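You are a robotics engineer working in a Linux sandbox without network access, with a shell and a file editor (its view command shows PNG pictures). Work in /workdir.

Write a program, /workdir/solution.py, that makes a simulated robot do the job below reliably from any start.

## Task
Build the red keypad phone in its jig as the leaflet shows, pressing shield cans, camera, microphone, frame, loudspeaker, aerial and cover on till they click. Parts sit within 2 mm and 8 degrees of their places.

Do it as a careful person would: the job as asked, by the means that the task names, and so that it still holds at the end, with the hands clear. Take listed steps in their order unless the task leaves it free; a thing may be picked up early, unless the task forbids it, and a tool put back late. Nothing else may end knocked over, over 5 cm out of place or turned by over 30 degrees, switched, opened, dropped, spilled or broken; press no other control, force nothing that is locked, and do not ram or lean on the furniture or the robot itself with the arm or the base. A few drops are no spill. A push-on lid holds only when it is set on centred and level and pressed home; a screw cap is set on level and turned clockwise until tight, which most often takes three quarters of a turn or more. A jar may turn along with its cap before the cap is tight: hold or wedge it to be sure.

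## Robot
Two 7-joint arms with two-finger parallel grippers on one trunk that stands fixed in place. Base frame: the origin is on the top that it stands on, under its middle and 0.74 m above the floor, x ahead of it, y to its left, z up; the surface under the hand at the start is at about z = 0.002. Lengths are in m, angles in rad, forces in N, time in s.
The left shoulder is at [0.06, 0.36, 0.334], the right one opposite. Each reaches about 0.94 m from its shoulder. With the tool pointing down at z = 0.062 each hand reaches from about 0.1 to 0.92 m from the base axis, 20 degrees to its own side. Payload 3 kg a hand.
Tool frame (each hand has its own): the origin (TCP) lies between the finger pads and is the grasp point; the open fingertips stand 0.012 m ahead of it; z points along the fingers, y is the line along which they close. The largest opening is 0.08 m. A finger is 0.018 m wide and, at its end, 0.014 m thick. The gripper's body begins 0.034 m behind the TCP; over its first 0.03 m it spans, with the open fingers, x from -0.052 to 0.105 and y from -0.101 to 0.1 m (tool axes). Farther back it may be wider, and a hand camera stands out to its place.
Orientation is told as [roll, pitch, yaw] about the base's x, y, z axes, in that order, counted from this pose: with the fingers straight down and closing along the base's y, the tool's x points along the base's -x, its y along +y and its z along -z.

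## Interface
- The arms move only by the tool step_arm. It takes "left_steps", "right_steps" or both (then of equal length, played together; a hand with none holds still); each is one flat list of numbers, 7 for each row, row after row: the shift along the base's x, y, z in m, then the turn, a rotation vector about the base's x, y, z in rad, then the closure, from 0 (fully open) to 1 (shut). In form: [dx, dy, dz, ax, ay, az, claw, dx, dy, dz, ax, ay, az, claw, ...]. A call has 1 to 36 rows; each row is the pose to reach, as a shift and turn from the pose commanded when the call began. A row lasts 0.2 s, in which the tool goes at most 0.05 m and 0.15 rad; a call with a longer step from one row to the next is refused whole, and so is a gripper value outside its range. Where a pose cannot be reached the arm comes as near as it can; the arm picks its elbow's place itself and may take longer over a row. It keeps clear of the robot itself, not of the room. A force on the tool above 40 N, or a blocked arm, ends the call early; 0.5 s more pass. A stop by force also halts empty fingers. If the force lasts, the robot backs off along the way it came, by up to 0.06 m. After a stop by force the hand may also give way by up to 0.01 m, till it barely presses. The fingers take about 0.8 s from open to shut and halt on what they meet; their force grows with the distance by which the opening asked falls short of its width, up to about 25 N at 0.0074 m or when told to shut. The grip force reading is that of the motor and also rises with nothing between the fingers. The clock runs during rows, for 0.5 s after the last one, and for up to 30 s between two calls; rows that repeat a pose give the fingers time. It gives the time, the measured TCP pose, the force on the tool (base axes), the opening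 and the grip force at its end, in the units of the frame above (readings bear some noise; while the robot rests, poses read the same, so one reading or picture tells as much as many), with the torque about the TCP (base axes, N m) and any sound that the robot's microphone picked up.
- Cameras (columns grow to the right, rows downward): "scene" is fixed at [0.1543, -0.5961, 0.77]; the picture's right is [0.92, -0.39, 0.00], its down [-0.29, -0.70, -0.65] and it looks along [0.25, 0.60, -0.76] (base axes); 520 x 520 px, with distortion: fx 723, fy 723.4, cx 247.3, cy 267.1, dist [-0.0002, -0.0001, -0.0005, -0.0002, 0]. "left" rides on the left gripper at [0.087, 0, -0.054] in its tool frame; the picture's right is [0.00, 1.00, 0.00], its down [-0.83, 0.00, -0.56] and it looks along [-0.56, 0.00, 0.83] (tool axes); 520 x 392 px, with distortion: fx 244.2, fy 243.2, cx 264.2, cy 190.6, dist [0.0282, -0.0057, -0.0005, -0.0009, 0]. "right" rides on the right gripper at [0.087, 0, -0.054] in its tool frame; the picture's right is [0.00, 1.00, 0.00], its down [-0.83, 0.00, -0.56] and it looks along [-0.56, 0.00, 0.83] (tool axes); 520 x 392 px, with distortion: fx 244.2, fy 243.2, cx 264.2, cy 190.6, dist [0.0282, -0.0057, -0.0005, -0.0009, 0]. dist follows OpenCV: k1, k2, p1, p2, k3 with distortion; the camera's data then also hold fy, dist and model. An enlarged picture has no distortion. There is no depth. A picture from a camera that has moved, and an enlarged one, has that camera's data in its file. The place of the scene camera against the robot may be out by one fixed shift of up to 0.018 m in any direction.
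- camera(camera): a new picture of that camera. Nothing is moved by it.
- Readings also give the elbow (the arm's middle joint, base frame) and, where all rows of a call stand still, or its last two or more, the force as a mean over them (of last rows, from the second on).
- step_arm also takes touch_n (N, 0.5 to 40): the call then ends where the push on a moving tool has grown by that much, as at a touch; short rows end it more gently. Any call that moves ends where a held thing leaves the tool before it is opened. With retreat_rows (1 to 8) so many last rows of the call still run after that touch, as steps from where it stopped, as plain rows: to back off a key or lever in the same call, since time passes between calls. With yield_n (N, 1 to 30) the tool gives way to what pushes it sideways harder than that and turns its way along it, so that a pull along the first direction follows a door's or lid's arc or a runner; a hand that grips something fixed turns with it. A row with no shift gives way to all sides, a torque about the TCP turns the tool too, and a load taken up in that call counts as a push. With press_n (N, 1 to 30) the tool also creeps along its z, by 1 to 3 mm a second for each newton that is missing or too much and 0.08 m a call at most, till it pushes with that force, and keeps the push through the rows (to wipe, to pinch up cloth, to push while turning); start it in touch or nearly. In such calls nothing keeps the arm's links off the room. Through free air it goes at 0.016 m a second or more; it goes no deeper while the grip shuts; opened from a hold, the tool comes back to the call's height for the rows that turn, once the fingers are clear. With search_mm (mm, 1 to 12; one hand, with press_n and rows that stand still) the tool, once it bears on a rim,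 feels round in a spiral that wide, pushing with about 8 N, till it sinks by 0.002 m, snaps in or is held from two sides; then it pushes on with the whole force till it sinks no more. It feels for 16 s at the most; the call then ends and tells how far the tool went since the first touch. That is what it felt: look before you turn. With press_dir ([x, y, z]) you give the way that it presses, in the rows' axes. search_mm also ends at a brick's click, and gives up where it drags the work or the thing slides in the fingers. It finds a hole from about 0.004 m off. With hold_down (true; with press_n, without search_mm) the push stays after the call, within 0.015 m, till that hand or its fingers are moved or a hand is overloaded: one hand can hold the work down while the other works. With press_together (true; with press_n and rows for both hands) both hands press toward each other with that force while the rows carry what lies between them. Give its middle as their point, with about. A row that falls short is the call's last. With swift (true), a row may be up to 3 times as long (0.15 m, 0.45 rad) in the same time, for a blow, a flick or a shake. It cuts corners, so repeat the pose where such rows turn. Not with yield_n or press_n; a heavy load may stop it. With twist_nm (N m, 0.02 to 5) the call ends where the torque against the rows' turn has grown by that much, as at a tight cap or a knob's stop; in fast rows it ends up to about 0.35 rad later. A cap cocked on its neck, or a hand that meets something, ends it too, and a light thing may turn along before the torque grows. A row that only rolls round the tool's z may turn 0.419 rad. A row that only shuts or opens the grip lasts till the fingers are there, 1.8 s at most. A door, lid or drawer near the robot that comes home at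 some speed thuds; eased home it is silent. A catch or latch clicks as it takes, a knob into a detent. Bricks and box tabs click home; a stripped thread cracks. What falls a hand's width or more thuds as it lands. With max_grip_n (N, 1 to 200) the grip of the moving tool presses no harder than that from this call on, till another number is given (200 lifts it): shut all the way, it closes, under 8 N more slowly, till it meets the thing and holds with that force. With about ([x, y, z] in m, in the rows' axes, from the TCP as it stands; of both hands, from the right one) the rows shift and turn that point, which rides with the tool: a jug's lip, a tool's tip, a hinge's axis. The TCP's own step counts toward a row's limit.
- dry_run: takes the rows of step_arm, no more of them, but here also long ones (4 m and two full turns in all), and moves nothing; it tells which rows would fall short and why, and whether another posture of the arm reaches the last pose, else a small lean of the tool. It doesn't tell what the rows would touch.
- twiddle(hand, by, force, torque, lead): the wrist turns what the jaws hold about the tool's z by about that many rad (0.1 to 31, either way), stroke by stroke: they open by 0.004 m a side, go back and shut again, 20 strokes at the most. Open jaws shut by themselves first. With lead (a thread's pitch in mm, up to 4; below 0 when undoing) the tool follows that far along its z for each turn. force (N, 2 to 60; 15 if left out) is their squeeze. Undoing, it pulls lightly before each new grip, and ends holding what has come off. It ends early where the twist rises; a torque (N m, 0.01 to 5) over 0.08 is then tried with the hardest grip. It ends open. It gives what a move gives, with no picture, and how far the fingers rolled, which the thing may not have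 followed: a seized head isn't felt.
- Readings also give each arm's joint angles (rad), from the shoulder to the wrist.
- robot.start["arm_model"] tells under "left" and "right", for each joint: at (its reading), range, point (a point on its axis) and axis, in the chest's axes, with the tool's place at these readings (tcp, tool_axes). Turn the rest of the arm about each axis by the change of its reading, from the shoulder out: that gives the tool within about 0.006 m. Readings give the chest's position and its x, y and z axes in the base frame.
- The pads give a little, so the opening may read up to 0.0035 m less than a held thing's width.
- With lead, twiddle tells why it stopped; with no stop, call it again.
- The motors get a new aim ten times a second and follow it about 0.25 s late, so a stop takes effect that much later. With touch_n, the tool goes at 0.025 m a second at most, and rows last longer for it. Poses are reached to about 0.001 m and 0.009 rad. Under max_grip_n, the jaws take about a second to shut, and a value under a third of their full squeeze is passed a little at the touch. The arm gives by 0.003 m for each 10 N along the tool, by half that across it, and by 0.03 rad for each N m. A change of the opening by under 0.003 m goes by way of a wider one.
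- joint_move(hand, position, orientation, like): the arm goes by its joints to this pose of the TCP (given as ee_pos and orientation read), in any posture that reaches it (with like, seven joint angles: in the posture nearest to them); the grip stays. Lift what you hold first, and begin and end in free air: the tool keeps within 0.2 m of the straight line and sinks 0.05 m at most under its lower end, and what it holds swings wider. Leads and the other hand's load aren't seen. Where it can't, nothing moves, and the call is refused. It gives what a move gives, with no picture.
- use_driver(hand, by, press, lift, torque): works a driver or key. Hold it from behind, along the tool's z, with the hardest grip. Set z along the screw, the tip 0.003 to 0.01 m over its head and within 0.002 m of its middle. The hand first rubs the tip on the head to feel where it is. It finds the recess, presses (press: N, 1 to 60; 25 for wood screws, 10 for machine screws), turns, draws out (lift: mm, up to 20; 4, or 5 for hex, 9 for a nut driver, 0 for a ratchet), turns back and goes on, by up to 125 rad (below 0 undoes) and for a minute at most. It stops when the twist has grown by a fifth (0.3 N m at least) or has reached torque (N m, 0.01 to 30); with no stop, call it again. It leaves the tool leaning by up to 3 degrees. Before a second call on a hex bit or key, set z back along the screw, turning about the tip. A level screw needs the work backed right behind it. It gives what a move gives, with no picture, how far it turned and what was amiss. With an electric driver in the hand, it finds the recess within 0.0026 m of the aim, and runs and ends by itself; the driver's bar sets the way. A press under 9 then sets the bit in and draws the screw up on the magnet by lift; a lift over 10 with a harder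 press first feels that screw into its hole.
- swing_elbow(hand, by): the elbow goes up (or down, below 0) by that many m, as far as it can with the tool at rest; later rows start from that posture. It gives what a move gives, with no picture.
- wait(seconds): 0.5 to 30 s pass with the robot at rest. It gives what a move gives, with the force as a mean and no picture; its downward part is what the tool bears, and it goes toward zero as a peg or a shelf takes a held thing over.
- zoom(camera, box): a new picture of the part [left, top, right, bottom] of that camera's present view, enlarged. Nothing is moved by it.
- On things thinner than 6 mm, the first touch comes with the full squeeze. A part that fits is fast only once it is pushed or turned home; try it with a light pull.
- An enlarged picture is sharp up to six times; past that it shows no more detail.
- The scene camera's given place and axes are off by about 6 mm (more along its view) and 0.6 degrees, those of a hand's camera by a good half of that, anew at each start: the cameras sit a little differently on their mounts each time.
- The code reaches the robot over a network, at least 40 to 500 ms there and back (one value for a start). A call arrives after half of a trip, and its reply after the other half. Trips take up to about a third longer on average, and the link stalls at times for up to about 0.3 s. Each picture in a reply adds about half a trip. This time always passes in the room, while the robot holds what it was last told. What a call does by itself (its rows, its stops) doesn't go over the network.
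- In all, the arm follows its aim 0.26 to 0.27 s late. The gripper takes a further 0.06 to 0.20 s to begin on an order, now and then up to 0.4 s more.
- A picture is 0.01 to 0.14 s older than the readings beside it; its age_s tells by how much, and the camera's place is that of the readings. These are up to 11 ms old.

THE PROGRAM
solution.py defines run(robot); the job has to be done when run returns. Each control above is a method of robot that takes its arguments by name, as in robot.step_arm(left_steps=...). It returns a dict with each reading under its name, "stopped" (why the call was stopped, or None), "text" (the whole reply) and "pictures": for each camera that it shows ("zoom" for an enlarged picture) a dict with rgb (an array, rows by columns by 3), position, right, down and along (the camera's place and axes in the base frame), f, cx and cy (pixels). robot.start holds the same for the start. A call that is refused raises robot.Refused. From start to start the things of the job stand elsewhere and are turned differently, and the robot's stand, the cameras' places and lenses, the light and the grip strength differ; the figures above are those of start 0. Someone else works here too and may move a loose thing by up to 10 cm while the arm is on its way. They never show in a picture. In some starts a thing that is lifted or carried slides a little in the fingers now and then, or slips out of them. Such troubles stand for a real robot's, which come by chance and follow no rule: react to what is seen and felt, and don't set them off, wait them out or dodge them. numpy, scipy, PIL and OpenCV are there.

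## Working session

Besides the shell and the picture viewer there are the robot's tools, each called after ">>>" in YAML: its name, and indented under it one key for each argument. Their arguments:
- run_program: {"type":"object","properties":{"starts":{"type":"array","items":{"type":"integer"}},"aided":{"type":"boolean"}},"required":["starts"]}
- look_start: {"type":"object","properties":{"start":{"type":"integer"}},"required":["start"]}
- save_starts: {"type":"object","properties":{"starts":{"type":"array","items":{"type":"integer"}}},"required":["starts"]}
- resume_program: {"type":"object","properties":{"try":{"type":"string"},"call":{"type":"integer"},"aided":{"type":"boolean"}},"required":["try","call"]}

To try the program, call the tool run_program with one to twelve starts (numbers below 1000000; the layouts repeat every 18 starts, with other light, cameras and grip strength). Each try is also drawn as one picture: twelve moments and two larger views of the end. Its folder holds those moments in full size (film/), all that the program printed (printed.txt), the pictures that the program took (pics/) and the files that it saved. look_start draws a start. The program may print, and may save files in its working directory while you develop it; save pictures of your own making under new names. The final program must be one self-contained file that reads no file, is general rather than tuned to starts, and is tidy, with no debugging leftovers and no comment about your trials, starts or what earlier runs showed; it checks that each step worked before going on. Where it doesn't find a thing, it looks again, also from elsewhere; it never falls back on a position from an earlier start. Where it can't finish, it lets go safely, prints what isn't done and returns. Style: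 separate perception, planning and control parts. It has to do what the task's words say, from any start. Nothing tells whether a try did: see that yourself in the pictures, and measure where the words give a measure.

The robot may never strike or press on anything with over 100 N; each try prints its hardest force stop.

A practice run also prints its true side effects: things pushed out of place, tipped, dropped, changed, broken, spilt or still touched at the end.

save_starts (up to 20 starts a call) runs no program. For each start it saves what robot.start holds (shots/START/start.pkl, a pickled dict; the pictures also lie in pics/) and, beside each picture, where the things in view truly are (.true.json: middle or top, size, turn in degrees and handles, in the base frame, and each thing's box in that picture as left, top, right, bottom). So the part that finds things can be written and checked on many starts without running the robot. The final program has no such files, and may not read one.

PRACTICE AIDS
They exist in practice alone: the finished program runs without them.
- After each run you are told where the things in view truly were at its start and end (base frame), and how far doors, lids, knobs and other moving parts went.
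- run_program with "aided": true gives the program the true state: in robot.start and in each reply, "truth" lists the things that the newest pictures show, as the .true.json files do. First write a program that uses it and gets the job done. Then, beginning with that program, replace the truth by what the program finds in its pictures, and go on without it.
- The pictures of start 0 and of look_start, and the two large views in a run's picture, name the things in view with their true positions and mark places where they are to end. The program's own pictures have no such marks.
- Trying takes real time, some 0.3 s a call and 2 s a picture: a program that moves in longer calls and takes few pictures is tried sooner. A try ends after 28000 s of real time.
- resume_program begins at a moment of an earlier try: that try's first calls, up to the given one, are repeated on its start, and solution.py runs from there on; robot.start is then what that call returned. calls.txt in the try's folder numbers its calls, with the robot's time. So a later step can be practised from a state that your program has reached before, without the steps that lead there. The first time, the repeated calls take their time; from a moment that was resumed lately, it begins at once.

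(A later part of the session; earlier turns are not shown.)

```bash
cd /workdir && cat src/h_job.py
```

```text
# ======================================================================================
# The job
# ======================================================================================

WALLS = (425.0, 525.0)  # the far and the left wall are no nearer than this to the jig's middle
LEAFLET = 170.0  # nor is the leaflet's foot
STEEP_VIEW, SIDE_VIEW = (205, 0.17), (115, 0.7)  # the camera's height over a thing, and its angle to the vertical


class Builder:
    def __init__(self, robot):
        self.link, self.room, self.bench = Link(robot), Room(), Bench()
        self.arms = Arms(self.link, self.room)

    # ---------------------------------------------------------------- looking round

    def assume_room(self, far_wall, left_wall, leaflet):
        slope = LEAFLET_SLOPE * (self.room.ground[..., 0] - leaflet)
        self.room.furnish(far_wall, left_wall, np.clip(slope, 0, TALLEST))

    def overview(self, x, y):
        """A wide picture of the bench round the spot, and enlarged ones."""
        choice = station(self.arms.free(), x, y)
        if choice is None:
            raise Trouble("no hand gets to a place to look from")
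        hand = self.arms.use(choice[0])
        hand.set_opening(FULL_OPENING)
        hand.go(choice[1])
        return hand.overview()

    @staticmethod
    def sheet(tiles):
        return Sheet(tiles, tiles[0].camera[:3, 3] + [10, 0, 0], np.array([220, 300]), 0.55)

    def survey(self):
        """Finds the jig, looks at the whole bench, calibrates the cameras, and finds all that lies there."""
        left, right = (hand.tool[1, 3] for hand in self.arms.hands)
        for hand in self.arms.hands:
            hand.shift((min(0, 400 - hand.tool[0, 3]), 0, 380 - hand.tool[2, 3]))
        self.assume_room(690, max(left + 150, 530), 430)
        self.arms.choose_parking((300, (left + right) / 2))
        looks = []
        for aside in (50, -200, 250, 50):
            look = self.attempt(self.overview, 250, (left + right) / 2 + aside)
            looks += [look] if look else []
            if look and self.bench.find_jig([self.sheet(look[1])]):
                break
        else:
            raise Trouble("the jig is not to be seen")
        x, y = self.bench.jig.pose[:2, 3]
        self.assume_room(x + WALLS[0], y + WALLS[1], x + LEAFLET)
        self.arms.choose_parking((x, y))
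        looks += filter(None, [self.attempt(self.overview, x + dx, y + dy) for dx, dy in STATIONS[:-1]])
        for hand in sorted(self.arms.hands, key=lambda hand: hand.reluctance):
            self.calibrate(hand)
        self.bench.take_stock([self.sheet(tiles) for _, tiles in looks])
        self.bench.ground = Ground([wide for wide, _ in looks])
        heights = self.bench.ground.tall_things(self.bench.things(), self.room.ground)
        self.room.furnish(x + WALLS[0], y + WALLS[1], heights)
        return True

    def look_at_jig(self, hand, T):
        self.arms.use(hand).go(T)
        if not len(hand.eye.blues):
            hand.zoom(PICTURE / 2, 1)
        return hand.look(self.bench.jig.pose[:3, 3] + 10 * UP, 75)

    def calibrate(self, hand):
        jig = self.bench.jig
        self.arms.free()
        views = list(filter(None, [self.attempt(self.look_at_jig, hand, T) for T in calibration_poses(hand, jig)]))
        result = calibrate(jig.model, jig.pose, views) if len(views) > 2 else None
        log("calibrated", hand.side, len(views), result and (desc(result.pose), "sup %.2f" % result.support), (inverse(NOMINAL_MOUNT) @ hand.eye.mount)[:3, 3], 1000 * rotvec(inverse(NOMINAL_MOUNT) @ hand.eye.mount), "%.4f" % hand.eye.focal_gain, np.std(hand.eye.differences or [[0]], axis=0)[:3])
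        keep("calibration_" + hand.side, views, jig=jig.pose)
        if result and result.support > 0.5:
            jig.pose = result.pose
        else:
            self.arms.unfit.append(hand)
            hand.reluctance += 20

    def search(self, part):
        """Looks for a part that is not where it was thought to be: near there first, then everywhere."""
        middle = self.bench.jig.pose[:2, 3]
        near = middle if part.pose is None else part.pose[:2, 3]
        sheets = []
        for spot in sorted(middle + np.array(STATIONS), key=lambda spot: np.linalg.norm(spot - near)):
            look = self.attempt(self.overview, *spot)
            if look:
                sheets.insert(0, self.sheet(look[1]))
                if self.bench.find_part(part, sheets[:1], 0.5):
                    return
        if not self.bench.find_part(part, sheets, 0.2):
            raise Trouble(f"the {part.name} is not to be seen")

    # ---------------------------------------------------------------- measuring

    @staticmethod
    def look_from(hand, point, yaw, height, slant, unlike=None):
        T = vantage(hand, point, yaw, height, slant, unlike)
        if T is None:
            raise Trouble(f"the {hand.side} hand cannot look there")
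        hand.go(T)

    @staticmethod
    def look_at(hand, part, T, spare=3.0):
        return hand.look(apply(T, (0, 0, part.model.size[2] / 2)), min(1.1 * part.model.radius + spare, 70 + spare))

    def pin_down(self, part, hand, yaw):
        """Measures a loose part from two sides. Returns the pictures; None if they do not show it clearly."""
        model, thought = part.model, part.pose
        yaw += (0, 1.6, -1.6)[part.doubts % 3]
        hand.set_opening(FULL_OPENING)
        self.look_from(hand, thought[:3, 3], yaw, *STEEP_VIEW)
        views = [self.look_at(hand, part, thought, 14)]
        leads = sightings(model, [close_sheet(views[0], model, thought, 16)], thought[2, 3])
        log("   steep", ["%.2f" % score for score, _ in leads], leads and desc(inverse(thought) @ leads[0][1]))
        keep("steep_" + part.name, views[:not leads or leads[0][0] < 0.3], T=thought)
        if leads and leads[0][0] > 0.12:
            T = model.turned_to(leads[0][1], yaw_of(thought))
            self.look_from(hand, T[:3, 3], yaw, *SIDE_VIEW, unlike=views[0])
            views.append(self.look_at(hand, part, T, 10))
            cover = self.bench.neighbours(part, T)
            result = measure(model, T, views, cover)
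            log("   found", desc(result.pose), "sup %.2f like %.2f" % (result.support, result.likeness))
            keep("found_" + part.name, views, T=T, result=result.pose)
            if result.score > 0.6 - 0.08 * part.doubts:
                levels = part.rest, np.median(self.bench.heights_under(part, result.pose))
                part.pose = model.turned_to(laid_flat(model, result.pose, views, levels, cover), yaw_of(thought))
                part.doubts = 0
                return views
            if result.score > 0.25 and part.doubts < 2:
                part.doubts += 1
                return None
        part.doubts = 0
        if part.leads:
            part.pose = part.leads.pop(0)
        else:
            self.search(part)
        return None

    def inspect(self, part):
        """Measures a part that has been let go at its place, and the parts that carry it. False if it is not there."""
        hand, looks = self.arms.working, []
        hand.rise()
        hand.set_opening(FULL_OPENING)
        for height, slant in (SIDE_VIEW, STEEP_VIEW):
            if looks or apart(hand.tool, part.place) > 45 or hand.tool[2, 3] > TRAVEL_HEIGHT + 10:
                self.look_from(hand, part.place[:3, 3], hand.yaw, height, slant, looks[0][0] if looks else None)
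            looks.append([self.look_at(hand, part, part.place, 6)])
            if part.model.radius < 60:
                looks[-1].append(hand.look(raised(self.bench.jig.pose, 20)[:3, 3], 62))
        keep("set_" + part.name, [*looks[0], *looks[1]], place=part.place, cover=[(p.name, p.pose) for p in self.bench.parts if p.fitted])
        part.pose = part.place
        self.bench.measure_hosts(part, looks)
        result = measure(part.model, part.place, [looks[1][0], looks[0][0]], self.bench.neighbours(part, part.place))
        part.pose = result.pose if result.score > 0.35 else part.place
        log("   RESULT", part.name, (inverse(part.place) @ part.model.turned_to(result.pose, yaw_of(part.place)))[:3, 3], np.degrees(rotvec(inverse(part.place) @ part.model.turned_to(result.pose, yaw_of(part.place)))), "misfit %.2f %.2f" % misfit(part), "sup %.2f like %.2f" % (result.support, result.likeness))
        return result.score > 0.35

    def in_hand(self, hand, part, held):
        """The part's pose in the tool's frame."""
        view = self.look_at(hand, part, hand.tool @ held)
        result = measure_held(part.model, view, held)
        log("   held", (inverse(held) @ result.pose)[:3, 3], np.degrees(rotvec(inverse(held) @ result.pose)), "sup %.2f" % result.support, "w %.2f" % hand.opening)
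        keep("held_" + part.name, [view], held=held, result=result.pose)
        return result.pose

    # ---------------------------------------------------------------- handling

    def pick(self, part, grasp):
        """Grips and lifts the part; returns its pose in the tool's frame."""
        hand, tool = grasp.hand, grasp.tool_at(part.pose)
        part.failed_grasps.append(tool)
        hand.go(hover(tool), tool)
        hand.set_opening(grasp.opening)
        hand.move_near(backed(tool, 8))
        hand.settle(tool, 0.6, 0.3 if part.model.patches[0].z < 4.2 else 0.6)
        view = self.look_at(hand, part, part.pose)
        cover = self.bench.neighbours(part, part.pose)
        last = fit(part.model, part.pose, [view], 1.5, LEVEL, cover, part.pose)
        log("   before grip", (inverse(part.pose) @ last.pose)[:3, 3], "sup %.2f" % last.support, "F %.1f" % hand.push)
        if last.support < 0.4 or apart(last.pose, part.pose) > 1.6:
            keep("moved_" + part.name, [view], T=part.pose)
            raise Trouble(f"the {part.name} has moved")
        lying = last.pose
        held = inverse(grasp.hold) if grasp.opening > 80 else inverse(view.tool) @ lying @ flat(0, 0, 0, grasp.turn)
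        hand.set_opening(grasp.width - grasp.squeeze, rows=8)
        hand.move_near(backed(hand.tool, 10))
        if not hand.holds(grasp.width, grasp.squeeze):
            raise Trouble(f"the {part.name} is not in the fingers")
        if part.tray and lying[2, 3] > 10 and not covers(self.bench.jig.model, self.bench.jig.pose, lying[:3, 3]):
            self.bench.stands.append((part.model, at_height(levelled(lying), 13.3 - part.model.size[2])))
        return held

    def lay(self, part, grasp, held, goal):
        """Carries the part to the goal and lets it go."""
        hand, things = grasp.hand, self.bench.things(but=[part])

        def release():
            return release_pose(part, grasp, held, goal, things, self.bench.ground)

        load = np.vstack([part.model.rim(held)[::4], finger_points(grasp.width, grasp.width)[::40]])
        hand.planner.carry(load, carrying_height(things, load, (hand.tool, release())))
        try:
            hand.rise()
            held = self.in_hand(hand, part, held)
            hand.go(hover(release(), hand.planner.floor), release())
            hand.move_near(raised(release(), 5))
            held = self.in_hand(hand, part, held)
            hand.settle(release(), 0.3, 0.5)
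            log("   release at", (inverse(goal) @ release() @ held)[:3, 3], "F %.1f" % hand.push)
        finally:
            part.pose = hand.tool @ held @ flat(0, 0, 0, -grasp.turn)
        hand.set_opening(grasp.width + SPARE - 1)
        hand.planner.carry()
        hand.move_near(raised(hand.tool, 12))

    def carry(self, part, grasp, goal):
        """Takes the part to the goal. If that fails while it is still in the fingers, it is laid back."""
        origin = part.pose @ flat(0, 0, 0, grasp.turn)
        held = self.pick(part, grasp)
        try:
            self.lay(part, grasp, held, goal)
        except Trouble:
            if grasp.hand.holds(grasp.width, grasp.squeeze):
                self.lay(part, grasp, held, origin)
            else:
                part.placed = misfit(part)[0] < 3
                self.bench.drop(part)
            raise
        part.failed_grasps.pop()

    def plan(self, part, goal, leaning=False):
        return best_grasp(part, part.pose, goal, self.arms.free(), self.bench.things(but=[part]), self.bench.ground, leaning)

    def plan_aside(self, part):
        """A grasp and a free place on the mat from which the part can be fitted."""
        things, ground, tried = self.bench.things(but=[part]), self.bench.ground, []
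        if self.plan(part, None, leaning=True):
            for goal in free_places(part, part.place, self.bench.things(), ground, self.room):
                if len(tried) > 24:
                    break
                if all(apart(goal, T) > 50 or abs(wrap(yaw_of(goal) - yaw_of(T))) > 1 for T in tried):
                    tried.append(goal)
                    onward = best_grasp(part, goal, part.place, self.arms.free(), things, ground)
                    grasp = onward and self.plan(part, goal, leaning=True)
                    if grasp:
                        return grasp, goal
        return None, None

    def move(self, part, aside=False):
        """Takes the part to its place, or else to the mat. Tells whether it has gone to its place."""
        views = None
        for _ in range(10):
            if part.pose is None:
                self.search(part)
            grasp, goal = None if aside else self.plan(part, part.place), part.place
            direct = grasp is not None
            if not direct:
                grasp, goal = self.plan_aside(part)
            log("  plan", part.name, desc(part.pose), "direct" if direct else "aside", grasp and (grasp.hand.side, grasp.grip.axis, "cost %.1f open %.0f turn %.0f" % (grasp.cost, grasp.opening, np.degrees(grasp.turn)), desc(grasp.hold @ grasp.skew @ FINGERS_DOWN)))
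            if views and not grasp:
                goal = roomier_place(part, self.bench.things(but=[part]), self.bench.ground)
                if goal is None or apart(goal, part.pose) + abs(wrap(yaw_of(goal) - yaw_of(part.pose))) < 0.05:
                    raise Trouble(f"there is no way to grip the {part.name}")
                log("  slide to", desc(goal))
                self.slide(part, goal)
                return False
            if views and grasp.hand.eye is views[0].eye:
                self.arms.use(grasp.hand)
                self.carry(part, grasp, goal)
                return direct
            views = self.pin_down(part, *self.onlooker(part, grasp))
        raise Trouble(f"the {part.name} cannot be pinned down")

    def onlooker(self, part, grasp):
        """The hand that is to measure the part, and its yaw."""
        if grasp:
            return self.arms.use(grasp.hand), yaw_of(grasp.tool_at(part.pose) @ FINGERS_DOWN)
        options = [(hand.reluctance, hand, vantage(hand, part.pose[:3, 3], 0.0, *SIDE_VIEW)) for hand in self.arms.free()]
        choice = cheapest([option for option in options if option[2] is not None])
        if choice is None:
            raise Trouble(f"the {part.name} is out of reach")
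        return self.arms.use(choice[0]), yaw_of(choice[1] @ FINGERS_DOWN)

    def reach_for(self, spot, axis):
        """Brings the shut fingers of a hand just over the spot."""
        choice = fingertip_on(self.arms.free(), spot, axis)
        if choice is None:
            raise Trouble("no hand gets there")
        hand, T = choice
        self.arms.use(hand).go(hover(T), T)
        hand.set_opening(0)
        hand.move_near(T)
        return hand

    def slide(self, part, goal):
        """Slides the part to the goal under the shut fingers."""
        start = levelled(part.pose)
        hand = self.reach_for(raised(start, part.model.size[2]), np.argmax(part.model.size[:2]))
        hand.drag(goal[:3, 3] - start[:3, 3], wrap(yaw_of(goal) - yaw_of(start)))
        part.pose = goal

    def press(self, part):
        """Presses the part home with the shut fingers, harder each time."""
        hand = self.reach_for(raised(part.place, CLICK_RISE) @ pose(part.press.spot), part.press.axis)
        sounds = hand.press(part.press.force * (1 + part.presses / 2))
        part.presses += 1
        part.clicked = "snap" in sounds
        if "pop" in sounds and part.host.press:
            part.host.clicked, part.host.presses = False, 0
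        hand.shift((0, 0, 8), pace=4)

    def bring(self, part):
        """One step toward laying the part into its place."""
        if part.pose is None:
            self.search(part)
        blocker = self.bench.blocker(part)
        if blocker:
            self.move(blocker, aside=True)
        else:
            heard = len(self.link.sounds)
            part.placed, part.presses = self.move(part), 0
            part.clicked = part.placed and "snap" in self.link.sounds[heard:]

    def install(self, part):
        """One try at getting the part into its place. True once it is there."""
        if not part.placed:
            self.bring(part)
            if not part.placed:
                return False
        if not part.clicked:
            part.placed = self.inspect(part) and lies_in_place(part) and part.presses < 2
            if not part.placed:
                raise Trouble(f"the {part.name} has not gone into its place")
        if part.press:
            for other in (part, part.host):
                if isinstance(other, Part) and other.press and not other.clicked:
                    self.press(other)
                    if not other.clicked:
                        raise Trouble(f"the {other.name} has not clicked")
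            self.inspect(part)
        part.fitted = True
        part.pose = at_height(levelled(part.pose), part.place[2, 3])
        return True

    def attempt(self, step, *arguments):
        """Runs a step. If it runs into trouble, the hands let go and the result is None."""
        try:
            return step(*arguments)
        except Trouble as trouble:
            print(trouble)
            for hand in self.arms.hands:
                hand.let_go()
            return None

    def build(self):
        for part in self.bench.loose():
            log("==", part.name, "clock", self.link.reply["clock"])
            if not any(self.attempt(self.install, part) for _ in range(10)):
                return

    def finish(self):
        for hand in self.arms.hands:
            self.attempt(self.arms.park, hand)
        missing = [part.name for part in self.bench.loose()]
        print("Not fitted: " + ", ".join(missing) if missing else "The phone is built.")
        log("sounds", self.link.sounds, "clock", self.link.reply["clock"])


def run(robot):
    builder = Builder(robot)
    if builder.attempt(builder.survey):
        builder.build()
    builder.finish()
```

```bash
cd /workdir && cat src/a_base.py src/b_models.py src/b_parts.py
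```

```text
"""Builds the red keypad phone in its jig.

Lengths are in millimetres and angles in radians; only the calls to the robot use metres.
Sections: geometry, part models, perception, planning, control, the job.
"""
import itertools
from dataclasses import dataclass, field, replace

import cv2
import numpy as np
from scipy.ndimage import binary_opening, distance_transform_edt, gaussian_filter1d, label, map_coordinates
from scipy.optimize import least_squares
from scipy.sparse.csgraph import dijkstra
from scipy.spatial.transform import Rotation

# ======================================================================================
# Geometry: poses are 4 x 4 matrices
# ======================================================================================

UP = np.array([0.0, 0.0, 1.0])
FINGERS_DOWN = np.diag([-1.0, 1.0, -1.0, 1.0])


def pose(position=(0, 0, 0), turn=(0, 0, 0)):
    """Pose from a position and a rotation vector."""
    T = np.eye(4)
    T[:3, :3] = cv2.Rodrigues(np.array(turn, float))[0]
    T[:3, 3] = position
    return T


def flat(x, y, z=0.0, yaw=0.0):
    return pose((x, y, z), (0, 0, yaw))


def inverse(T):
    out = np.eye(4)
    out[:3, :3] = T[:3, :3].T
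    out[:3, 3] = -T[:3, :3].T @ T[:3, 3]
    return out


def apply(T, points):
    return np.asarray(points, float) @ T[:3, :3].T + T[:3, 3]


def shifted(T, shift):
    """T moved along the base axes."""
    out = T.copy()
    out[:3, 3] += shift
    return out


def raised(T, height):
    return shifted(T, (0, 0, height))


def at_height(T, z):
    return raised(T, z - T[2, 3])


def rotvec(R):
    return Rotation.from_matrix(R[:3, :3]).as_rotvec()


def yaw_of(T):
    return np.arctan2(T[1, 0] - T[0, 1], T[0, 0] + T[1, 1])


def tilt_of(T):
    return np.arccos(np.clip(T[2, 2], -1, 1))


def levelled(T):
    return flat(*T[:3, 3], yaw_of(T))


def wrap(angle, period=2 * np.pi):
    return (angle + period / 2) % period - period / 2


def unit(v):
    return v / np.maximum(np.linalg.norm(v, axis=-1, keepdims=True), 1e-12)


def tool_down(x, y, z, yaw):
    return flat(x, y, z, yaw) @ FINGERS_DOWN


def levelled_tool(T):
    return levelled(T @ FINGERS_DOWN) @ FINGERS_DOWN


def between(A, B, share):
    """Pose on the straight way from A to B."""
    T = pose(turn=share * rotvec(B[:3, :3] @ A[:3, :3].T)) @ A
    T[:3, 3] = A[:3, 3] + share * (B[:3, 3] - A[:3, 3])
    return T


# ======================================================================================
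# Part models: flat patches stacked from the bottom up, as seen from above.
# A part's origin is the middle of its underside, and its +y points to the phone's top.
# ======================================================================================


def box(x, y, width, length, radius=0.0):
    """Counter-clockwise outline of a rectangle with rounded corners."""
    outline = []
    for quarter, (sx, sy) in enumerate([(1, 1), (-1, 1), (-1, -1), (1, -1)]):
        for angle in (quarter + np.linspace(0, 1, 7 if radius else 1)) * np.pi / 2:
            outline.append([x + sx * (width / 2 - radius) + radius * np.cos(angle),
                            y + sy * (length / 2 - radius) + radius * np.sin(angle)])
    return np.array(outline)


def disc(x, y, diameter):
    angles = np.linspace(0, 2 * np.pi, 32, endpoint=False)
    return np.c_[x + diameter / 2 * np.cos(angles), y + diameter / 2 * np.sin(angles)]


@dataclass
class Patch:
    outline: np.ndarray
    z: float
    colour: tuple = None  # None: an opening
    foot: float = None  # the patch tops a block that reaches down to here
    lip: float = None  # height of a recess's edge


def pocket(outer, inner, top, floor, rim_colour, floor_colour):
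    """A rim with a chamfered lead-in round a recess."""
    return [Patch(outer, top, rim_colour), Patch(inner, floor, floor_colour, lip=top - 1)]


def log_colour(rgb):
    return np.log(np.asarray(rgb, np.float32) + 20)


class Model:
    """The shape and look of a thing: a height map, sample points on its edges and on its faces."""

    CELL = 0.2

    def __init__(self, patches, symmetry=1):
        self.patches, self.symmetry = patches, symmetry
        corners = np.vstack([p.outline for p in patches])
        self.size = np.r_[np.ptp(corners, axis=0), max(p.z for p in patches)]
        self.radius = np.linalg.norm(corners, axis=1).max()
        self.corner = corners.min(0) - 2
        self.labels = np.full(np.ceil((self.size[1::-1] + 4) / self.CELL).astype(int), -1, np.int32)
        for i, patch in enumerate(patches):
            cells = np.round((patch.outline - self.corner) / self.CELL * 16).astype(np.int32)
            cv2.fillPoly(self.labels, [cells], i, shift=4)
        self.known = np.array([p.colour is not None for p in patches] + [False])
        self.heights = np.where(self.known, [p.z for p in patches] + [0], -np.inf)
        self.colours = log_colour([p.colour or (0, 0, 0) for p in patches] + [(0, 0, 0)])
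        self.points, self.normals, self.contrasts, self.owners = self._edge_samples()
        self.face_points, self.face_owners = self._face_samples()
        self.template = self._template()

    def label_at(self, xy):
        cells = np.round((xy[..., :2] - self.corner) / self.CELL).astype(int)
        cells = np.clip(cells, 0, np.array(self.labels.shape[::-1]) - 1)
        return self.labels[cells[..., 1], cells[..., 0]]

    def height_at(self, xy):
        return self.heights[self.label_at(xy)]

    def _edge_samples(self):
        samples = []
        for i, patch in enumerate(self.patches):
            ring = np.vstack([patch.outline, patch.outline[:1]])
            along = np.r_[0, np.cumsum(np.linalg.norm(np.diff(ring, axis=0), axis=1))]
            count = int(max(12, along[-1] / np.clip(self.radius / 14, 0.5, 2.5)))
            at = (np.arange(count) + 0.5) * along[-1] / count
            side = np.searchsorted(along, at) - 1
            tangent = unit(ring[side + 1] - ring[side])
            xy = ring[side] + tangent * (at - along[side])[:, None]
            normal = np.c_[tangent[:, 1], -tangent[:, 0]]
            inner, outer = self.label_at(xy - 0.35 * normal), self.label_at(xy + 0.35 * normal)
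            contrast = self.colours[i] - self.colours[outer]
            signed = self.known[i] & self.known[outer] & (np.linalg.norm(contrast, axis=1) > 0.4)
            contrast = unit(contrast) * signed[:, None]
            keep = (inner == i) & (outer < i)
            for z in [patch.lip or patch.z] + ([] if patch.foot is None else [patch.foot]):
                rows = np.c_[xy, np.full(count, z), normal, np.zeros(count), contrast, np.full(count, i)]
                samples.append(rows[keep])
        samples = np.vstack(samples)
        return samples[:, :3], samples[:, 3:6], samples[:, 6:9], samples[:, 9].astype(int)

    def _face_samples(self):
        step = self.radius / 22
        xy = np.mgrid[-self.radius:self.radius:step, -self.radius:self.radius:step].reshape(2, -1).T
        labels = self.label_at(xy)
        keep = self.known[labels]
        for shift in ((1, 0), (0, 1), (-1, 0), (0, -1)):
            keep &= self.label_at(xy + np.array(shift) * max(0.4, step / 3)) == labels
        return np.c_[xy, self.heights[labels]][keep], labels[keep]

    def _template(self):
        """A few edge points with their normals, and a few face points with their colours, for a coarse search."""
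        def spread(chosen, count):
            chosen = np.flatnonzero(chosen)
            return chosen[np.unique(np.linspace(0, len(chosen) - 1, count).astype(int))] if len(chosen) else chosen

        upper = np.array([self.patches[i].foot != z for i, z in zip(self.owners, self.points[:, 2])])
        broad = np.array([np.ptp(p.outline, axis=0).min() > self.radius / 20 + 0.45 for p in self.patches])
        marked = (self.contrasts.any(1) | ~self.known[self.owners]) & broad[self.owners]
        edges = np.r_[spread(upper & (self.owners == 0), 36), spread(upper & marked, 24)]
        shades, shade_of = np.unique(self.colours[self.face_owners], axis=0, return_inverse=True)
        shares = np.sqrt(np.bincount(shade_of.ravel()))
        faces = np.concatenate([spread(shade_of.ravel() == i, round(24 * share / shares.sum()))
                                for i, share in enumerate(shares)])
        return self.points[edges], self.normals[edges], self.face_points[faces], shades, shade_of.ravel()[faces]

    def turned_to(self, T, yaw):
        """Of the poses that look the same as T, the one nearest to the yaw."""
        turn = wrap(yaw - yaw_of(T))
        return T @ flat(0, 0, 0, turn - wrap(turn, 2 * np.pi / self.symmetry) if self.symmetry else turn)

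    def rim(self, T):
        """Points round the thing's lower and upper outline."""
        return apply(T, self.points[self.owners == 0])

    def hides(self, points, eye):
        """Whether the thing stands between the points and the eye; all in its own frame."""
        rays = eye - points
        rises = np.array([0.5, 1.0, 1.7, 2.6, 3.8, 5.5, 8.0])[:, None, None]
        probes = points + rays / np.maximum(rays[:, 2:], 1.0) * rises
        return np.any(self.height_at(probes) > probes[..., 2] + 0.3, axis=0)


RED, BLACK, GOLD, STEEL = (125, 42, 38), (48, 50, 52), (185, 152, 78), (180, 178, 168)
GREEN, WHITE, CHIP = (46, 92, 72), (188, 188, 178), (40, 42, 40)


def jig_model():
    patches = [Patch(box(0, 0, 91.8, 161.8, 6), 9.45, (154, 151, 142))]
    for sx, sy in itertools.product((-1, 1), repeat=2):
        for thickness, top in ((4.6, 12.4), (2.4, 14.5)):
            patches += [Patch(box(sx * (32 - thickness / 2), sy * 58.3, thickness, 12), top, BLACK, foot=10),
                        Patch(box(sx * 21.4, sy * (69 - thickness / 2), 12, thickness), top, BLACK, foot=10)]
    return Model(patches, symmetry=2)


def tray_model(width):
    return Model([Patch(box(0, 0, width, 146, 8), 4, (150, 155, 155))], symmetry=2)


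def shell_model():
    return Model(
        [Patch(box(0, 0, 54, 128, 4.5), 7.2, RED, foot=0.3), Patch(box(0, 0, 50.8, 124.8, 3), 1.2, RED, lip=6.5)]
        + pocket(box(0, 17.1, 47.6, 63.6, 2.5), box(0, 17.1, 43.7, 59.6, 0.8), 4.8, 1.2, RED, RED)
        + pocket(box(0, 54.3, 18.2, 10.2, 2.5), box(0, 54.3, 15.6, 7.6, 1.3), 4.8, 1.2, RED, RED)
        + [Patch(box(0, 18.6, 37.9, 50.8, 0.8), 1.4, (40, 41, 35)), Patch(box(0, 54.3, 9.6, 1.5, 0.7), 1.3, BLACK),
           Patch(box(0, -38.6, 42.6, 40.7), 0.6)])


def earpiece_model():
    return Model([Patch(box(0, 0, 15, 7, 1), 2.6, BLACK, foot=0), Patch(box(0, 0, 8, 5, 0.6), 2.8, STEEL),
                  Patch(box(-5.7, 0, 1.4, 4), 2.9, GOLD), Patch(box(5.7, 0, 1.4, 4), 2.9, GOLD)], symmetry=2)


def display_model():
    return Model([Patch(box(0, 0, 43, 59, 0.8), 2.4, (142, 140, 130), foot=0),
                  Patch(box(0, 13.2, 26, 9), 2.45, WHITE), Patch(box(0, -19.8, 24, 17.6), 2.45, (160, 105, 48)),
                  Patch(box(0, -24.6, 16, 3.7), 3.2, GOLD)])


def keypad_model():
    domes = [Patch(disc(x, y, 4.3), 4.7, (132, 132, 121)) for x in (-15, 0, 15) for y in (1.7, -4.4, -11, -17.6)]
    return Model([Patch(box(0, 0, 49.7, 46.8, 3), 4.5, (180, 180, 170), foot=2.4),
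                  Patch(box(-17, 14, 9.5, 10.7, 2.5), 4.7, (70, 131, 90)),
                  Patch(box(17, 14, 9.5, 10.7, 2.5), 4.7, (167, 81, 76))] + domes)


def board_model():
    chips = [(-9, 29, 17.7, 13.5, 2.4), (13.5, 29, 8.5, 6.4, 2.4), (-12, 6, 9.2, 9.2, 1.7), (3, 7, 6.2, 7.2, 1.7),
             (-16, -44, 6.1, 6.1, 1.7)]
    contacts = [Patch(box(x, y, 1.3, 4.2), 3.5, GOLD) for x in (-2.5, 0, 2.5) for y in (-18.3, -25.3)]
    return Model(
        [Patch(box(0, 0, 50, 124, 3), 1.0, GREEN, foot=0)]
        + pocket(box(0, 50, 11.4, 11.4, 1.8), box(0, 50, 8.9, 8.9, 0.6), 3.6, 1.0, STEEL, GREEN)
        + pocket(box(14, -53, 9.8, 9.8, 2.2), box(14, -53, 7.5, 7.5, 1.2), 2.5, 1.0, STEEL, GREEN)
        + [Patch(box(-9, 29, 22.1, 18, 1), 2.3, STEEL), Patch(box(-9, 29, 20.6, 16.4, 0.4), 1, GREEN, lip=2.7),
           Patch(box(13.5, 29, 13.1, 10.9, 1), 2.3, STEEL), Patch(box(13.5, 29, 11.6, 9.4, 0.4), 1, GREEN, lip=2.7)]
        + [Patch(box(x, y, w, h), z, CHIP) for x, y, w, h, z in chips]
        + [Patch(box(15, 4.1, 4, 6), 2.1, STEEL), Patch(box(-6.1, -54.9, 8, 6), 2.8, STEEL),
           Patch(box(0, -21.8, 17, 27, 0.5), 3.3, STEEL), Patch(box(0, -21.8, 10.9, 12.8), 3.45, CHIP)] + contacts)


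def can_model(width, length, height):
    holes = [Patch(disc(sx * width / 4, sy * length / 4, 1.05), height, BLACK) for sx in (-1, 1) for sy in (-1, 1)]
    return Model([Patch(box(0, 0, width - 0.15, length - 0.15, 1.2), height - 0.2, STEEL, foot=0)] + holes, symmetry=2)


def microphone_model():
    return Model([Patch(box(0, 0, 7, 7, 0.9), 2.1, (58, 96, 144), foot=0), Patch(disc(0, 0, 4.35), 2.3, GOLD)],
                 symmetry=4)


def camera_model():
    return Model([Patch(box(0, 0, 8.4, 8.4, 0.4), 3.6, BLACK, foot=0), Patch(disc(0, 0, 6.4), 5.6, BLACK),
                  Patch(disc(0, 0, 3.2), 5.7, (40, 60, 95))], symmetry=4)


def frame_model():
    rims = [(box(-15.4, 52.4, 10, 16, 2), box(-15.4, 52.4, 7.8, 13.8, 1), 6.3),
            (box(15, 54, 13, 12, 2), box(15, 54, 10.8, 9.8, 1), 6.3),
            (disc(-8, 26, 27.1), disc(-8, 26, 24.6), 6.4), (disc(14.7, 20, 12.9), disc(14.7, 20, 10.8), 5.5),
            (box(0, -19.1, 43.2, 58.2, 2.5), box(0, -19.1, 40.8, 55.8, 1), 6.4),
            (box(0, -54.7, 42.8, 12, 2), box(0, -54.7, 40.8, 9.9, 1), 5.5)]
    return Model(
        [Patch(box(0, 0, 50, 124, 3), 6.3, BLACK, foot=0.1), Patch(box(0, 0, 47.4, 121.6, 2), 3.8, BLACK, lip=6.9)]
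        + [patch for outer, inner, top in rims for patch in pocket(outer, inner, top, 3.8, BLACK, BLACK)]
        + [Patch(box(0, 50, 12, 12), 3.8), Patch(box(0, -22, 16, 26.1), 3.8),
           Patch(np.array([(8.1, -12.6), (12.1, -9), (8.1, -9)]), 3.85, WHITE)]
        + [Patch(box(x, 6.9, 1.9, 3.8), 4, GOLD) for x in (-15, -11.5, -8)])


def aerial_model():
    bars = [(-10.4, 2.5, 14), (-12, -2.5, 11), (-10.4, 0, 8), (-2, 0, 4.8)]
    posts = [(-16.8, 0, 6), (-7, -1.25, 3.5), (-3.9, 1.25, 3.5)]
    trace = [box(s * x, s * y, w, 1.1) for x, y, w in bars for s in (-1, 1)]
    trace += [box(s * x, s * y, 1.1, h) for x, y, h in posts for s in (-1, 1)]
    return Model([Patch(box(0, 0, 40, 9, 1), 4, BLACK, foot=0)] + [Patch(t, 4.1, (175, 124, 85)) for t in trace],
                 symmetry=2)


def motor_model():
    return Model([Patch(disc(0, 0, 10), 2.8, STEEL, foot=0), Patch(disc(0, 0, 7.2), 3.1, (181, 160, 75))], symmetry=0)


def loudspeaker_model():
    return Model([Patch(disc(0, 0, 24), 4, BLACK, foot=0), Patch(disc(0, 0, 15), 5.3, STEEL)], symmetry=0)


def sim_model():
    outline = np.array([(7.5, -12.5), (7.5, 9.5), (4.5, 12.5), (-7.5, 12.5), (-7.5, -12.5)])
    return Model([Patch(outline, 0.8, (207, 179, 64), foot=0)])


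def torch_model():
    return Model([Patch(box(0, 0, 10, 9, 1), 5.6, WHITE, foot=0), Patch(disc(0, 0, 3), 5.8, (196, 184, 102))],
                 symmetry=2)


def jack_model():
    pads = [Patch(box(x, y, 1.1, 2.2), 5.1, (210, 165, 80)) for x in (-2, 2) for y in (-3, 3)]
    return Model([Patch(box(0, 0, 7, 13, 0.5), 5, (194, 114, 59), foot=0)] + pads, symmetry=2)


def battery_model():
    contacts = [Patch(box(x, 23.6, 2.3, 6.3), 6.6, GOLD) for x in (-15, -11.5, -8)]
    return Model([Patch(box(0, 0, 40, 55, 0.8), 6.5, (48, 70, 104), foot=0),
                  Patch(box(0, 22.5, 38, 8.3), 6.55, WHITE)] + contacts)


def cover_model():
    slots = [Patch(box(-7.8, 26.2 + 3.2 * k, w, 1.2, 0.6), 11.6, BLACK) for k, w in
             ((-2, 12), (-1, 17), (0, 19), (1, 17), (2, 12))]
    return Model([Patch(box(0, 0, 54, 128, 4.5), 10.7, RED, foot=0), Patch(box(0, 50.2, 13, 13, 3), 11.6, BLACK),
                  Patch(disc(15, 54.1, 7), 11.6, WHITE)] + slots)


# ======================================================================================
# The build, in the leaflet's order
# ======================================================================================

TABLE_TOP, MAT_TOP, TRAY_TOP = 0.0, 2.0, 6.0
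CLICK_RISE = 1.5  # a part lies this much higher before it has clicked
ACROSS, ALONG = 0, 1  # the part's axis along which the fingers close


@dataclass
class Grip:
    axis: int
    tip: float  # height of the fingertips over the part's underside
    shifts: tuple = (0,)  # of the fingers along the gripped sides
    squeeze: float = 3.0


@dataclass
class Press:
    spot: tuple  # on the part
    axis: int
    force: float  # the most that it bears, in newtons


@dataclass(eq=False)
class Thing:
    name: str
    model: Model
    rest: float = MAT_TOP  # the usual height of its underside
    pose: np.ndarray = None
    leads: list = field(default_factory=list)  # further places where it may be

    @property
    def place(self):
        return self.pose


@dataclass(eq=False)
class Part(Thing):
    host: Thing = None
    seat: tuple = None  # in the host's frame
    grips: list = None
    press: Press = None
    tray: Thing = None
    placed: bool = False  # let go at its place
    clicked: bool = False
    fitted: bool = False  # seen to be home
    presses: int = 0  # since it was last set down
    doubts: int = 0  # looks in a row that did not show it clearly
    failed_grasps: list = field(default_factory=list)

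    @property
    def place(self):
        """Where it belongs."""
        fitted = isinstance(self.host, Part) and self.host.fitted
        return levelled(self.host.pose if fitted else self.host.place) @ flat(*self.seat)


def phone_kit():
    """The jig, the two trays and the parts."""
    jig = Thing("jig", jig_model())
    wide, small = Thing("wide tray", tray_model(236)), Thing("small tray", tray_model(186))
    parts = []

    def add(name, model, tray, host, seat, grips, press=None, on_stand=13.1):
        parts.append(Part(name, model, on_stand if tray else MAT_TOP, None, [], host, seat, grips, press, tray))
        return parts[-1]

    spread = (0, -15, 15, -30, 30)
    shell = add("front shell", shell_model(), None, jig, (0, 0, 10), [Grip(ACROSS, 1.5, spread)])
    add("earpiece", earpiece_model(), small, shell, (0, 54.3, 1.7), [Grip(ACROSS, 0.6, (-4.8, 4.8))])
    add("display", display_model(), wide, shell, (0, 17.1, 1.9), [Grip(ALONG, 0.7), Grip(ACROSS, 0.5)])
    add("keypad", keypad_model(), wide, shell, (0, -38.5, 0.2), [Grip(ACROSS, 2.7), Grip(ALONG, 2.7)])
    board = add("circuit board", board_model(), wide, shell, (0, 0, 5.0), [Grip(ACROSS, -0.5, spread[:3])])
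    add("small shield can", can_model(15, 13, 2.6), small, board, (13.5, 29, 1.1),
        [Grip(ALONG, 0.4), Grip(ACROSS, 0.4)], Press((0, 0, 2.4), ALONG, 14), on_stand=11.3)
    add("large shield can", can_model(24, 20, 2.6), None, board, (-9, 29, 1.1),
        [Grip(ALONG, 0.5, (0, -5, 5)), Grip(ACROSS, 0.5, (0, -5, 5))], Press((0, 0, 2.4), ALONG, 14))
    add("microphone", microphone_model(), small, board, (14, -53, 1.1),
        [Grip(ACROSS, 0, (5, -5)), Grip(ALONG, 0, (5, -5))], Press((0, 0, 2.3), ACROSS, 12))
    add("camera", camera_model(), small, board, (0, 50, 1.1),
        [Grip(ACROSS, 1), Grip(ALONG, 1)], Press((0, 0, 5.7), ACROSS, 12))
    frame = add("inner frame", frame_model(), None, board, (0, 0, 1.1),
                [Grip(ACROSS, 2.5, spread)], Press((0, -1, 3.8), ACROSS, 18))
    add("aerial", aerial_model(), small, frame, (0, -54.7, 3.8),
        [Grip(ALONG, 1.6), Grip(ACROSS, 1.6)], Press((0, 0, 4.1), ACROSS, 5))
    add("vibration motor", motor_model(), small, frame, (14.7, 20, 3.8), [Grip(ALONG, 0.4)])
    add("loudspeaker", loudspeaker_model(), small, frame, (-8, 26, 3.8),
        [Grip(ALONG, 1.6), Grip(ACROSS, 1.6)], Press((0, 0, 5.3), ALONG, 10))
    add("SIM card", sim_model(), small, frame, (0, -22, 2.6),
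        [Grip(ALONG, -1.2, squeeze=2), Grip(ACROSS, -3, squeeze=2)])
    add("torch", torch_model(), small, frame, (15, 54, 3.8), [Grip(ACROSS, 2.8), Grip(ALONG, 2.8)])
    add("earphone jack", jack_model(), small, frame, (-15.4, 52.4, 3.8), [Grip(ACROSS, 2.5), Grip(ALONG, 2.5)])
    add("battery", battery_model(), None, frame, (0, -19.1, 3.8), [Grip(ACROSS, 3.3), Grip(ALONG, 3.3)])
    add("back cover", cover_model(), None, shell, (0, 0, 7.5),
        [Grip(ACROSS, 4, spread)], Press((0, 0, 10.7), ALONG, 25))
    return jig, [wide, small], parts
```

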